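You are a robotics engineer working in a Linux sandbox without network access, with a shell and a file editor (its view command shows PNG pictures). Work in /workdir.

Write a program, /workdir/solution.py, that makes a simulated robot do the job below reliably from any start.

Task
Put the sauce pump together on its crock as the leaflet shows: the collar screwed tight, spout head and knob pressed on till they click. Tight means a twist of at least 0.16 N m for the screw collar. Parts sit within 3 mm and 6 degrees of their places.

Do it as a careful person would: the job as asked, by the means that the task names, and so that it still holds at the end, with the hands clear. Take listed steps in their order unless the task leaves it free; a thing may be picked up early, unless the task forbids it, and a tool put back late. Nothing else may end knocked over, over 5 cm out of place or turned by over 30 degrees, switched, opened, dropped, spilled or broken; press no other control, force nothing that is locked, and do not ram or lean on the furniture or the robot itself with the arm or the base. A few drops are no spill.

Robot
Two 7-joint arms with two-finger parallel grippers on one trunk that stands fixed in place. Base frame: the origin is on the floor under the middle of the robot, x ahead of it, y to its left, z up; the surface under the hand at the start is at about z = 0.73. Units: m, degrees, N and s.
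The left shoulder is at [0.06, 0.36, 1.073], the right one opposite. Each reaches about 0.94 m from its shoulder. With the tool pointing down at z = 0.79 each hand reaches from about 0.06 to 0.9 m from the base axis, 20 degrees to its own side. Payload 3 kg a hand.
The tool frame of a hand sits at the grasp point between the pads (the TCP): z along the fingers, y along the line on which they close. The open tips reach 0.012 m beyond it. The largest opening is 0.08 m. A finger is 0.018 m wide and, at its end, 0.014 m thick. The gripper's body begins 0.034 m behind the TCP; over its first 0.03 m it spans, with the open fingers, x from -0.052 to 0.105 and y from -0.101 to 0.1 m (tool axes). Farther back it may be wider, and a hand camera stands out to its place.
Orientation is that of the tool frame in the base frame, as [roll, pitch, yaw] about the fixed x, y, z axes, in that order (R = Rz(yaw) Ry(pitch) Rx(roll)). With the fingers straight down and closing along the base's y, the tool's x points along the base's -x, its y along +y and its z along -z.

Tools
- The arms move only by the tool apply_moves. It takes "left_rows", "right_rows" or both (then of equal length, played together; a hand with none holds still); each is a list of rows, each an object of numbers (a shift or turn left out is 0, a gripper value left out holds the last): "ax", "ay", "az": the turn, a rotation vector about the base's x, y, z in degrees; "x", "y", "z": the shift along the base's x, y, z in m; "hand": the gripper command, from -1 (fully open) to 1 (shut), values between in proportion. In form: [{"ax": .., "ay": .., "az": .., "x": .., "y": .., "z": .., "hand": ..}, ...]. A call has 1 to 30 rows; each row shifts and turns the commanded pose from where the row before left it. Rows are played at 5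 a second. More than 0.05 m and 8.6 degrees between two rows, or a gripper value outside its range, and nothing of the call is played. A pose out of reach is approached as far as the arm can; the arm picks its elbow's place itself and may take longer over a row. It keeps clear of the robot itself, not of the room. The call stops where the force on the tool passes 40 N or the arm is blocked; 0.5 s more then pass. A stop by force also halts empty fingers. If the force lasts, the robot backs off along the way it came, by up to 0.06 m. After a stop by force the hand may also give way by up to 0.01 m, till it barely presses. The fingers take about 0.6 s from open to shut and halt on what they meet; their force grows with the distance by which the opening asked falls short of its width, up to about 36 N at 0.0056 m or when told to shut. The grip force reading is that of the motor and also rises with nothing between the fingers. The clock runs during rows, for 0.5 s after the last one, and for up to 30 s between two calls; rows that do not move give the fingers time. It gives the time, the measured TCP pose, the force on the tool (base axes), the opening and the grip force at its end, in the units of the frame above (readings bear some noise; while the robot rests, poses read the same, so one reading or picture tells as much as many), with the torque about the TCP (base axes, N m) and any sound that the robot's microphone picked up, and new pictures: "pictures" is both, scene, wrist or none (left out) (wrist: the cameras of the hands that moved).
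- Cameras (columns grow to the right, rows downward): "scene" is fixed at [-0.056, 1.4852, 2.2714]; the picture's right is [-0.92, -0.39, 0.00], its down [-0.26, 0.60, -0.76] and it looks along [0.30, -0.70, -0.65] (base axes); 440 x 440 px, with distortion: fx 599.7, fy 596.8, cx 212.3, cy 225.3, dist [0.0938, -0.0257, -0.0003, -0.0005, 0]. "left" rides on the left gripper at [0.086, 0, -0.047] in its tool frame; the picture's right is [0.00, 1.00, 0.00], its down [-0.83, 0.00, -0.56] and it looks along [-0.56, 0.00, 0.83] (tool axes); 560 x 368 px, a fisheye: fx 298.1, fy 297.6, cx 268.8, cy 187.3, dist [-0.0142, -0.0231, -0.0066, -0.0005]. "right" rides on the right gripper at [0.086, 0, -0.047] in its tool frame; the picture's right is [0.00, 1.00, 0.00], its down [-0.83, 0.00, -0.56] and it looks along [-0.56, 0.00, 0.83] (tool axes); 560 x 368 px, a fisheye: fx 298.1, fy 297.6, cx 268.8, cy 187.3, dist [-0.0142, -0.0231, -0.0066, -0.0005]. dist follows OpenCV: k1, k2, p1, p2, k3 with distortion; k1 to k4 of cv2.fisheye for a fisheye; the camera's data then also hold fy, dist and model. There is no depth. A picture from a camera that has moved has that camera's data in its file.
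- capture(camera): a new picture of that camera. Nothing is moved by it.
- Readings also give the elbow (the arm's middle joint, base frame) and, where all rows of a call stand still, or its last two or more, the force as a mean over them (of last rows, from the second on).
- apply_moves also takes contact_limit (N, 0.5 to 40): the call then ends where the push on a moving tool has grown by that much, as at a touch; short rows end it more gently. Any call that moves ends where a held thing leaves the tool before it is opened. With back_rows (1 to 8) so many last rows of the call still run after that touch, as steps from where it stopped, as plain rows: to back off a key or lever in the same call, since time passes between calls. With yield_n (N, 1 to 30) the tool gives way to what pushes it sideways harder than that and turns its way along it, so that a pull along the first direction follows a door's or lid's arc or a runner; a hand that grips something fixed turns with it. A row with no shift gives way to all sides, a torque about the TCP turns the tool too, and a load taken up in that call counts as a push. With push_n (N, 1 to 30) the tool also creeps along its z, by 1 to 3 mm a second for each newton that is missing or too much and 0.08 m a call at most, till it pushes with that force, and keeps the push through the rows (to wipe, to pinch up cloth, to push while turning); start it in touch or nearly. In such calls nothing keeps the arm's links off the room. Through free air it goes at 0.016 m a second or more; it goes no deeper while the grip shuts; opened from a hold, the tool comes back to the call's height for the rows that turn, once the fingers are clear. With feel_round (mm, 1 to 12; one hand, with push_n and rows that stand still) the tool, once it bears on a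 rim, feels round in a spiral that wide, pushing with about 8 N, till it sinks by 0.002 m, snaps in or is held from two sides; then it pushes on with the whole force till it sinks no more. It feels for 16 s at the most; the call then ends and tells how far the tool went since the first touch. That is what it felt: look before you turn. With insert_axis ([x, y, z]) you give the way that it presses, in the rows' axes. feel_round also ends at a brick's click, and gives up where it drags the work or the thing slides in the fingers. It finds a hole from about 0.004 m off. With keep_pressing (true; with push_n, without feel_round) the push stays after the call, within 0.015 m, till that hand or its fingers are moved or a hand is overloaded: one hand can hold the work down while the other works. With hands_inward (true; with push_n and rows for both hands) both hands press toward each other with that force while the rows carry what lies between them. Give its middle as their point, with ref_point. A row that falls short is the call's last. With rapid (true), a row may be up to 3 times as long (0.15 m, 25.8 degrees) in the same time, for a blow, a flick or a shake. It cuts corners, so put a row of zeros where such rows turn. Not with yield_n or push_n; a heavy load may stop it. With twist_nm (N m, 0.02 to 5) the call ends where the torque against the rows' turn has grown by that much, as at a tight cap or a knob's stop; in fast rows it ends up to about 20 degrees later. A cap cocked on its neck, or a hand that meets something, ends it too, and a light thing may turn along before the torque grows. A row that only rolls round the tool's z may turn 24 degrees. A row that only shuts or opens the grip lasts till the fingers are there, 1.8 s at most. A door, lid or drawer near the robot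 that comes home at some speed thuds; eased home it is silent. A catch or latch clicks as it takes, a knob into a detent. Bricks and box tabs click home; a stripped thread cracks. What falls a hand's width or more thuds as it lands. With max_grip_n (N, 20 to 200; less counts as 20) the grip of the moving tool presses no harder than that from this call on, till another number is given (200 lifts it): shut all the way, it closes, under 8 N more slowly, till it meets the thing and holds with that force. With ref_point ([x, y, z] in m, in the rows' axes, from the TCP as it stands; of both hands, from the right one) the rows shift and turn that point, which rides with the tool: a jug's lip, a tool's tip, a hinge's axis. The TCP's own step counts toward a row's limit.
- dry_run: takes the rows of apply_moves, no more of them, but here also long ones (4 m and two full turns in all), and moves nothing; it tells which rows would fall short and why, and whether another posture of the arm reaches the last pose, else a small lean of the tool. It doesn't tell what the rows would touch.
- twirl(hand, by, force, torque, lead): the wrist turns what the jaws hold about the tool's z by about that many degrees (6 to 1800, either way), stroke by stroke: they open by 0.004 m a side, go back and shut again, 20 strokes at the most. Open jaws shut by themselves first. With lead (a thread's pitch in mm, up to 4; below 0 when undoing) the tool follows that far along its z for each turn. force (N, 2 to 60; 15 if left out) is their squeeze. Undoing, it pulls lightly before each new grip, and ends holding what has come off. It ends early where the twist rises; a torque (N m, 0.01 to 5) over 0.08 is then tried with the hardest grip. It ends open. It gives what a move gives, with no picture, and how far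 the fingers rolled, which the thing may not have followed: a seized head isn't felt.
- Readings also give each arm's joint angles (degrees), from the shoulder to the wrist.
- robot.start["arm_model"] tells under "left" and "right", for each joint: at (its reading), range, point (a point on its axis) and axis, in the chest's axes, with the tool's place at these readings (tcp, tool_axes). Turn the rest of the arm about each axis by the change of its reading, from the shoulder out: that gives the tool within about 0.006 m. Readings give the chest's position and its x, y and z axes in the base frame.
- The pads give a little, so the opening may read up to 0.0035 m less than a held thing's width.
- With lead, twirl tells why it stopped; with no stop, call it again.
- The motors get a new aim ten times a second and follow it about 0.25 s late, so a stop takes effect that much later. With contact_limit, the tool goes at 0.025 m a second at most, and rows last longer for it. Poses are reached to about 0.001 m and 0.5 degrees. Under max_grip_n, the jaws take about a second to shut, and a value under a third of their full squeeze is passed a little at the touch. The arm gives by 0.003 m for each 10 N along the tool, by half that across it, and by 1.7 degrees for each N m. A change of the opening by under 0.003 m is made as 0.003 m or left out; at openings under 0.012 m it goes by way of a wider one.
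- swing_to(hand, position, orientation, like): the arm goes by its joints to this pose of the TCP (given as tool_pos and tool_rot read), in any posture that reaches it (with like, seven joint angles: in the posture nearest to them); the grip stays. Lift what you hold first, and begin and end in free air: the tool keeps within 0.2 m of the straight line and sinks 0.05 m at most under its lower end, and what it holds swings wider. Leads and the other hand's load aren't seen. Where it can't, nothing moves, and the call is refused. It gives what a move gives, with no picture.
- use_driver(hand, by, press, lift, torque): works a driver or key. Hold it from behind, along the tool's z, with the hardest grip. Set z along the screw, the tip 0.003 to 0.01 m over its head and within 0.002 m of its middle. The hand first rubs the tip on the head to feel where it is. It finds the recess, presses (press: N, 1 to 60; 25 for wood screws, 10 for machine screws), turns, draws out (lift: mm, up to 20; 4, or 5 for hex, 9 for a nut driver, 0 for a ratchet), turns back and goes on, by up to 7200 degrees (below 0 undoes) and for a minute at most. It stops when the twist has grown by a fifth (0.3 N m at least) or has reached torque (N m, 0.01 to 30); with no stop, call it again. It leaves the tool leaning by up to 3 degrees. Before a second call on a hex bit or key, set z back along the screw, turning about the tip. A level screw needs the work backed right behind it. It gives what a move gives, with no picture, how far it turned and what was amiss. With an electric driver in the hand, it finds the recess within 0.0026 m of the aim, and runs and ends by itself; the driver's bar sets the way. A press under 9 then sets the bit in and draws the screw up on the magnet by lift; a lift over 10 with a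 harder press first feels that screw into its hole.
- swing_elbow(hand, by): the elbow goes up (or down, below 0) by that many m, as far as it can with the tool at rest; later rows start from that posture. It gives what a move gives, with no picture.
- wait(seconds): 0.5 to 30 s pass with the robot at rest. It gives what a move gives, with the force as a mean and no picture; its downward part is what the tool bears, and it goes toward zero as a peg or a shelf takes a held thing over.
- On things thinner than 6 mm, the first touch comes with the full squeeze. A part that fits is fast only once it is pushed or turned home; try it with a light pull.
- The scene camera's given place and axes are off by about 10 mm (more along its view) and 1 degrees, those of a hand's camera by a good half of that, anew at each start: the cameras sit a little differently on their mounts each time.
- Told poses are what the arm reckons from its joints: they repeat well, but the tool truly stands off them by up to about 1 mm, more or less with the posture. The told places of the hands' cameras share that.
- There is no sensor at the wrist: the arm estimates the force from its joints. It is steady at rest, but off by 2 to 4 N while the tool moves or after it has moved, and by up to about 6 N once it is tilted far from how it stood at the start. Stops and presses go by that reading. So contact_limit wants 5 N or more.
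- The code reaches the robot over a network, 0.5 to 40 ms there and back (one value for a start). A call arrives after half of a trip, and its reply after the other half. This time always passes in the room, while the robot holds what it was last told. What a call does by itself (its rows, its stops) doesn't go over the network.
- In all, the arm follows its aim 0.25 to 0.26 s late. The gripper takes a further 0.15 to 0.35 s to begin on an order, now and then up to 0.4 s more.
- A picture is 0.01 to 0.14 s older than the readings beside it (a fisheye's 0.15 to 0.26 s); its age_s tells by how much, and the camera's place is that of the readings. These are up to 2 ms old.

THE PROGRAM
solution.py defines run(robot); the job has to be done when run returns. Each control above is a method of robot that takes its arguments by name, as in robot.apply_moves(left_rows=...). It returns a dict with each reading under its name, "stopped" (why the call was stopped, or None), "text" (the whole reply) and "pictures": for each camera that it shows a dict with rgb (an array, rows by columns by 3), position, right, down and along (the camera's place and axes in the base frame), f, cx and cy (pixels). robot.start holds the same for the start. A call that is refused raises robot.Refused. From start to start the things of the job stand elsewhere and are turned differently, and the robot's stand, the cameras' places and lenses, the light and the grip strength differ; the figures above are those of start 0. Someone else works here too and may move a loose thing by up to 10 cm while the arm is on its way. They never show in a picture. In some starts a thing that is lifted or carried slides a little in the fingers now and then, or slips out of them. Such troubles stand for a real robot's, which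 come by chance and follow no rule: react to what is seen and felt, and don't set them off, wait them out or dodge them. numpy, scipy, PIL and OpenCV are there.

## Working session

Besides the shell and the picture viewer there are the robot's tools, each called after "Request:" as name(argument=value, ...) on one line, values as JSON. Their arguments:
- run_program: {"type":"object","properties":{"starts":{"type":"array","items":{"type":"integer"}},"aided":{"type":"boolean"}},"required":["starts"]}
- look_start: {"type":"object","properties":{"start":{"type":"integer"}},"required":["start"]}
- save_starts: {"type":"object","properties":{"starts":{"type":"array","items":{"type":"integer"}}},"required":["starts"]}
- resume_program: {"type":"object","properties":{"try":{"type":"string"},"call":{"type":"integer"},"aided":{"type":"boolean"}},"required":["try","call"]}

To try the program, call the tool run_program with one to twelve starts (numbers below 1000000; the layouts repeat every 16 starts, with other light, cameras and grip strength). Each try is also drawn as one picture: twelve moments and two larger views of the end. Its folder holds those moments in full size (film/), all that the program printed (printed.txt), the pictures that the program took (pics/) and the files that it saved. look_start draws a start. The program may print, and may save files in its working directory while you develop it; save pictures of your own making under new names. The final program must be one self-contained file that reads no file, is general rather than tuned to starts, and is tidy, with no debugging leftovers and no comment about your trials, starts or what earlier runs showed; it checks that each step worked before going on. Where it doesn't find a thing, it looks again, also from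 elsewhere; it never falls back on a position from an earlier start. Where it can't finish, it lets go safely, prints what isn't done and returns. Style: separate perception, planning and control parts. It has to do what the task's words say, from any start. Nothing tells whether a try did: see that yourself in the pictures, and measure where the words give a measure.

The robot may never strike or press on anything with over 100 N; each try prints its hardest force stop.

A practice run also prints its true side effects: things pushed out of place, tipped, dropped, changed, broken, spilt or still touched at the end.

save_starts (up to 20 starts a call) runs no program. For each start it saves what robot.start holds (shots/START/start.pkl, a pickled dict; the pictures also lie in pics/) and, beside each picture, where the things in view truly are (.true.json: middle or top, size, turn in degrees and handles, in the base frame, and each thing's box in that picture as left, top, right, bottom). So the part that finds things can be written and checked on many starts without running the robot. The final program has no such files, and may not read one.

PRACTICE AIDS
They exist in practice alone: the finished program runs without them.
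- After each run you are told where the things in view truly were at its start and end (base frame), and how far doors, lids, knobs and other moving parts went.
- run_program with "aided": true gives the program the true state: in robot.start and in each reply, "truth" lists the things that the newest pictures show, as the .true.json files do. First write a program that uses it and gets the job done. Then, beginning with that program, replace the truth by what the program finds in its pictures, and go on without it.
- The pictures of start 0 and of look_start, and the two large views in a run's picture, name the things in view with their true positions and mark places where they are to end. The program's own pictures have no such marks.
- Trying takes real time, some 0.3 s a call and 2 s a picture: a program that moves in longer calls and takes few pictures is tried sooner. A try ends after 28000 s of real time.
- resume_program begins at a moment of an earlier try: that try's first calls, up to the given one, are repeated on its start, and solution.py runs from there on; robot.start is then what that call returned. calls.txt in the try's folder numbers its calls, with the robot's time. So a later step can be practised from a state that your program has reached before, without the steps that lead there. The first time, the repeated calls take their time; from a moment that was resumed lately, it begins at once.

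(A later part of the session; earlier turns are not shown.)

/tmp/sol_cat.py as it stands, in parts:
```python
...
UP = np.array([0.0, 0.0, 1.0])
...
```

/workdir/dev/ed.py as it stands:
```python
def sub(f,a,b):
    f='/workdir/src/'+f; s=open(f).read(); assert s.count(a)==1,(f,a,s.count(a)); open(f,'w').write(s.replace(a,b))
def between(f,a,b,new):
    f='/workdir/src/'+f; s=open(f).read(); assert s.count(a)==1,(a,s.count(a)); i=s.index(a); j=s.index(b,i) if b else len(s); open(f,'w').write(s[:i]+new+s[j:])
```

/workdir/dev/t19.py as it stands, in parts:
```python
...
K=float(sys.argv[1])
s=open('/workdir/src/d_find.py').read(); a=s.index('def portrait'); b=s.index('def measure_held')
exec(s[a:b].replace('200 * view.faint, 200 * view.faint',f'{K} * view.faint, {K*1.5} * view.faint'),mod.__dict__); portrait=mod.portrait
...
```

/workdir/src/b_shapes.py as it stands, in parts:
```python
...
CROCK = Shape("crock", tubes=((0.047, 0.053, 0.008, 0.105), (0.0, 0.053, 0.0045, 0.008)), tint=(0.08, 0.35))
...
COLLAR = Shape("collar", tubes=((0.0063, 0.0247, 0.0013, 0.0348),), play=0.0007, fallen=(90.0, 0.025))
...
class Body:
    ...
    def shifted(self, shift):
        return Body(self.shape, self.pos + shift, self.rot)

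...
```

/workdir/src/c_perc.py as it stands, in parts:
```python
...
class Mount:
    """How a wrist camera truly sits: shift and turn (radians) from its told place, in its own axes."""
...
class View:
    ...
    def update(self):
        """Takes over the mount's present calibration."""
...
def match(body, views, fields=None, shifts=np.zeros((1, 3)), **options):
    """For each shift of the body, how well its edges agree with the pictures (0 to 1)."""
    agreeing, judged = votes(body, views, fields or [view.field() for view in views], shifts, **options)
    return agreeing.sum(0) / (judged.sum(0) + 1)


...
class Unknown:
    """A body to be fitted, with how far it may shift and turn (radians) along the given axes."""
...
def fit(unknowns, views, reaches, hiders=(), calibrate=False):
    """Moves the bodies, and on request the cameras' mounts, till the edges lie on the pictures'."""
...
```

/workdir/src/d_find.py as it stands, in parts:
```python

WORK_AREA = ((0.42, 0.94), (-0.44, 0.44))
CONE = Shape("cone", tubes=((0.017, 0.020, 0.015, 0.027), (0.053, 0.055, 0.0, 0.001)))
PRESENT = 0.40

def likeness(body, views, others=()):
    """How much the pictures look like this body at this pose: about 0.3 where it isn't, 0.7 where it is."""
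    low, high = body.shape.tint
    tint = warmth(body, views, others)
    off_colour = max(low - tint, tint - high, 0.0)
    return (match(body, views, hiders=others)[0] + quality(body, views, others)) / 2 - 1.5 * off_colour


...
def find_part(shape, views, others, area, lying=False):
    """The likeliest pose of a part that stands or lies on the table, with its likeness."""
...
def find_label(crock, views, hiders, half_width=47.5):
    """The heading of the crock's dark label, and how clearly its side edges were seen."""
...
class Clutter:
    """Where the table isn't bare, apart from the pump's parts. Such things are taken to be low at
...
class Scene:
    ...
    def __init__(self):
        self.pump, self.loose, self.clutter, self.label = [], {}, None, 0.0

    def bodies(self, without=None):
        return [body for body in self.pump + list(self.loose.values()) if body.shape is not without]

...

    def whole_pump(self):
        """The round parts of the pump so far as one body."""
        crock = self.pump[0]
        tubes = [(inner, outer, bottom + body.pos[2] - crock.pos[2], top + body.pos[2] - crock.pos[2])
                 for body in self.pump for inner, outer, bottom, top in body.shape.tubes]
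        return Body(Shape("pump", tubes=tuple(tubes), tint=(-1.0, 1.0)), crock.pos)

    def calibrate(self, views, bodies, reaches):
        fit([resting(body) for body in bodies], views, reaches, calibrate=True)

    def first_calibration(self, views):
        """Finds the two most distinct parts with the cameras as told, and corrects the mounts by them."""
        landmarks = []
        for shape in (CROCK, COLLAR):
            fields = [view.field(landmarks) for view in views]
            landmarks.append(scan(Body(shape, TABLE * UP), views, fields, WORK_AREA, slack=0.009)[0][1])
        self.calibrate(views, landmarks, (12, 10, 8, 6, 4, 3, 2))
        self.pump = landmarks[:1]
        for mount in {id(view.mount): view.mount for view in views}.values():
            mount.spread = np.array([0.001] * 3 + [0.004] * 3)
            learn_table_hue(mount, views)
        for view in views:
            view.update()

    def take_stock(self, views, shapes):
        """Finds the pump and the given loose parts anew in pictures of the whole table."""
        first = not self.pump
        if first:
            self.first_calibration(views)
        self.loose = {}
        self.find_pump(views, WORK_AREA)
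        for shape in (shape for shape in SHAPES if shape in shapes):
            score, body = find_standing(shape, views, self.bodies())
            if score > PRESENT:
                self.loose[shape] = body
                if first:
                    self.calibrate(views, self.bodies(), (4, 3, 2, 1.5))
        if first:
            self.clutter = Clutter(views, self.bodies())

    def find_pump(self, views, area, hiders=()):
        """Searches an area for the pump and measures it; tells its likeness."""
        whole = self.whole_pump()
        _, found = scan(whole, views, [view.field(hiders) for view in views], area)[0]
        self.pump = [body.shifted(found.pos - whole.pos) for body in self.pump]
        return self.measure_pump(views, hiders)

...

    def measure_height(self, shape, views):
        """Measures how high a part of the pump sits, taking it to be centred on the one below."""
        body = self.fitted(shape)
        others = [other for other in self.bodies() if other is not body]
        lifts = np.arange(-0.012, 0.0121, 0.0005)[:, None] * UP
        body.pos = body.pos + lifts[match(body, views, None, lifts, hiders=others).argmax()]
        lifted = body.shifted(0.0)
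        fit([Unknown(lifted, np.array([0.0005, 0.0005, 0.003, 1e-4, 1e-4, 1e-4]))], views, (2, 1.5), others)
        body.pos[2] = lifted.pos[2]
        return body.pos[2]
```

```bash
cd /workdir && for r in 017_start24 017_start28; do grep -v MOVED runs/$r/printed.txt | grep -E "stroke|collar at|seated|released|short|>>|Setback|label" | cut -c1-170; echo; done; sed -n 1,12p runs/017_start24/calls.txt | cut -c1-200; tail -2 runs/017_start24/calls.txt | cut -c1-200
```

```text
Setback: the lid isn't where it was
  short 0.5 [-0.4  0.  -1.9] True
  released False
  seated 0.6
   >> call 111 t=267.9 stopped in row 4 (right hand): the held thing left the tool; the commanded pose is now the measured one
Setback: the barrel slipped out of the fingers
  short -0.2 [-1.3  0.2  3.4] False
  released False
  seated 0.7
  short 0.2 [-1.   1.  -0.4] False
   >> call 194 t=439.0 heard: thud
  released True
  seated 0.73
  short 0.1 [ 0.3  0.5 -0.2] False
  released False
  seated 0.74
  short -0.1 [-0.9  1.3  3.9] False
  released False
  seated 0.65
  short -0.4 [0.6 1.4 4.4] False
  released False
  seated 0.68
  collar at 7.9
  stroke 0.8837 0.8836 0.0496 -6 13 8 20 -3 2 -3 1 10 5 2 18 13 -1 4 20
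  collar at 6.1
  stroke 0.8835 0.8836 0.0493 14 7 -4 11 1 9 7 0 14 13 4 16 16 -4 11 -13
  collar at 3.6
  stroke 0.8846 0.8836 0.0486 -5 -2 -6 -12 -21 5 -1 -12 1 1 20 4 19 6 10 -1
  collar at 1.0
  stroke 0.8838 0.8836 0.0483 8 9 -7 3 9 -5 13 9 -6 14 20 20 8 7 2 7
  collar at -2.6
  stroke 0.8835 0.8836 0.0486 5 18 12 7 11 14 29 24 23 27 58
  label 121.5 0.61 122.0
  label 121.5 1.26 122.0
  short 4.1 [-0.6  1.  -0.2] True
  short 4.3 [-1.3  0.9  0.3] True
  short 4.0 [-0.8  1.4  0.5] True
  short 4.4 [-0.4  1.1  0.2] True
  short 5.4 [-0.9  1.3 -0.1] True
  short 5.4 [-0.9  1.1  0.4] True
  short -0.5 [-2.1  0.9  3.8] False
  released False
  seated 0.58
  short 1.7 [0.4 1.5 0.9] True
  released False
  seated 0.83

  short -0.2 [-1.3  0.7  3.1] False
  released False
  seated 0.63
  short -1.6 [ 2.  -2.4  1.3] False
  released False
  seated 0.61
  short -0.4 [ 0.8  0.8 -1.7] False
   >> call 114 t=222.3 heard: thud
  released True
  seated 0.7
  short -1.0 [-0.1 -0.1 -1. ] False
  released False
  seated 0.69
  short 0.3 [-0.2 -0.4  0.2] True
  released False
  seated 0.67
  short 5.3 [ 0.3 -0.3  0.2] True
  short 3.9 [ 0.   0.5 -0.9] True
  short 3.6 [-1.   1.  -1.6] True
  short 2.4 [-1.  -0.2 -0.5] True
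  released False
  seated 0.64
  collar at 8.7
  stroke 0.8826 0.8827 0.0488 -1 0 12 22 29 13 13 6 9 16 19 17 8 14 18 23
  collar at 6.4
  stroke 0.8838 0.8829 0.0488 5 2 -2 0 -2 2 2 3 -1 7 19 12 10 17 24 26
  collar at 4.2
  stroke 0.8843 0.8827 0.0484 6 1 5 8 6 5 4 -2 9 13 13 20 9 13 9 11
  collar at 1.8
  stroke 0.8842 0.8827 0.0484 -4 1 1 7 0 16 24 8 10 6 4 0 14 22 21 17
  collar at -0.5
  stroke 0.8838 0.8827 0.0484 12 7 -1 1 11 18 12 34 28 27 45
  label -129.0 0.81 -129.0
  label -129.5 1.44 -129.0
  short -0.7 [-0.5  0.8  6.2] False
Setback: the spout head didn't click
   >> call 429 t=685.6 left hand out of reach, approached as far as the arm can: row 9 (row 9: the arm is stretched; short by 0.009 m and 2.0 degrees)
   >> call 430 t=686.4 left hand out of reach, approached as far as the arm can: row 1 (row 1: the arm is stretched; short by 0.012 m and 2.0 degrees)
   >> call 431 t=687.2 left hand out of reach, approached as far as the arm can: row 1 (row 1: the arm is stretched; short by 0.012 m and 2.0 degrees)

1 2.4 s apply_moves
2 3.7 s apply_moves
3 4.7 s apply_moves
4 6.4 s apply_moves
5 7.4 s apply_moves
6 10.6 s apply_moves
7 11.5 s apply_moves
8 13.7 s apply_moves
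9 14.6 s apply_moves
10 19.4 s apply_moves
11 20.4 s apply_moves
12 23.1 s apply_moves
558 947.6 s apply_moves
559 951.9 s apply_moves
```

```bash
cd /workdir/dev && cat > /tmp/e.py <<'EOF'
from ed import *
between('d_find.py','    def take_stock(self, views, shapes):','    def find_pump(', '''    def take_stock(self, views, shapes, area, handled=None):
        """Finds the pump and the given loose parts anew in pictures of the whole table; tells if it found all."""
        self.loose = {}
        if not self.calibrated:
            self.first_calibration(views)
        pump_found = self.find_pump(views, WORK_AREA) > PRESENT
        for shape in (shape for shape in SHAPES if shape in shapes):
            score, body = find_part(shape, views, self.bodies(), area)
            if shape.fallen and handled and (score < PRESENT or shape is handled):
                fallen = find_part(shape, views, self.bodies(), area, lying=True)
                score, body = fallen if fallen[0] > score else (score, body)
            if score > PRESENT:
                self.loose[shape] = body
                if not self.calibrated:
                    self.calibrate(views, self.bodies(), (4, 3, 2, 1.5))
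        self.clutter = Clutter(views, self.bodies())
        self.label = find_label(self.pump[0], views, self.loose.values())[0]
        complete = pump_found and len(self.loose) == len(shapes)
        self.calibrated |= complete
        return complete

''')
sub('d_find.py','''        self.pump, self.loose, self.clutter, self.label = [], {}, None, 0.0
''','''        self.pump, self.loose, self.clutter = [], {}, None
        self.label, self.calibrated = 0.0, False
''')
sub('d_find.py','''    def whole_pump(self):''','''    def has(self, shape):
        return any(body.shape is shape for body in self.pump)

    def whole_pump(self):''')
sub('d_find.py','''        landmarks = []
        for shape in (CROCK, COLLAR):''','''        mounts, landmarks = {id(view.mount): view.mount for view in views}.values(), []
        for mount in mounts:
            mount.error, mount.spread = Mount().error, Mount().spread
        for view in views:
            view.update()
        for shape in (CROCK, COLLAR):''')
sub('d_find.py','''        for mount in {id(view.mount): view.mount for view in views}.values():
            mount.spread = np.array([0.001]''','''        for mount in mounts:
            mount.spread = np.array([0.001]''')
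between('d_find.py','    def measure_height(',None,'''    def measure_height(self, body, views):
        """Measures how high the pump's newest part sits, taking it to be centred; tells its likeness."""
        others = [other for other in self.bodies() if other is not body]
        lifts = np.arange(-0.012, 0.0121, 0.0005)[:, None] * UP
        score = match(body, views, None, lifts, hiders=others) - 5 * np.abs(lifts[:, 2])
        found = body.shifted(lifts[score.argmax()])
        spread = [0.0005, 0.0005, 0.003, 1e-4, 1e-4, 0.1 if body.shape.spout else 1e-4]
        fit([Unknown(found, np.array(spread))], views, (2, 1.5), others)
        body.pos, body.rot = body.pos * [1, 1, 0] + found.pos[2] * UP, found.rot
        return likeness(found, views, others)
''')
sub('d_find.py','''WORK_AREA = ((0.42, 0.94), (-0.44, 0.44))
''','''WORK_AREA = ((0.42, 0.94), (-0.44, 0.44))
WIDE_AREA = ((0.34, 1.00), (-0.56, 0.56))
''')
EOF
python /tmp/e.py; grep -n "fit(\[resting" -r ../src; cat t17.py; ls ../runs/017_start24/pics | head -3; grep -n "snap\|push_n" ../runs/017_start24/calls.txt | head -3
```

```text
../src/d_find.py:46:        fit([resting(body)], views, (3, 2, 1.5), others)
../src/d_find.py:67:    fit([resting(body, 0.0005)], views, (4, 3, 2, 1.5), others)
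../src/d_find.py:204:        fit([resting(body) for body in bodies], views, reaches, calibrate=True)
../src/d_find.py:248:        fit([resting(whole, 0.0005)], views, (4, 3), hiders)
from lib import *
D=run_views(sys.argv[1]); S=Scene()
SEAT={CROCK:0,**{s.shape:s.seat for s in STEPS}}
for d in D[12:]:
    T=truths(d)
    if CROCK not in T: continue
    c=true_body(T[CROCK])
    if np.hypot(*(c.pos-d['pos'])[:2])>0.02: continue
    v=mkview(d); hs=BYNAME[d['held'][0]] if d['held'] else None
    parts=[s for s in SEAT if s in T and s is not hs and s not in (BALL,SPRING) and np.hypot(*(true_body(T[s]).pos-c.pos)[:2])<0.005]
    S.pump=[true_body(T[s]).shifted(np.array([0.002,-0.001,0])) for s in parts]
    for b in S.pump:
        if b.shape is not COLLAR: b.pos[2]=TABLE+SEAT[b.shape]
    hid=[Body(hs,d['pos']+d['rot']@d['held'][1],d['rot']@d['held'][2])] if hs else []
    t=time.time(); s=S.measure_pump([v],hid)
    print(d['call'],d['arm'][0],hs and hs.name,f'{s:.2f}',' '.join(f"{b.shape.name[:4]} {(b.pos[:2]*1e3).round(1)} e{((b.pos-true_body(T[b.shape]).pos)[:2]*1e3).round(1)}" for b in S.pump[-2:]),f'{time.time()-t:.1f}s')
000_left.json
000_left.png
000_right.jsonTraceback (most recent call last):
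  File "/tmp/e.py", line 1, in <module>
    from ed import *
ModuleNotFoundError: No module named 'ed'
```

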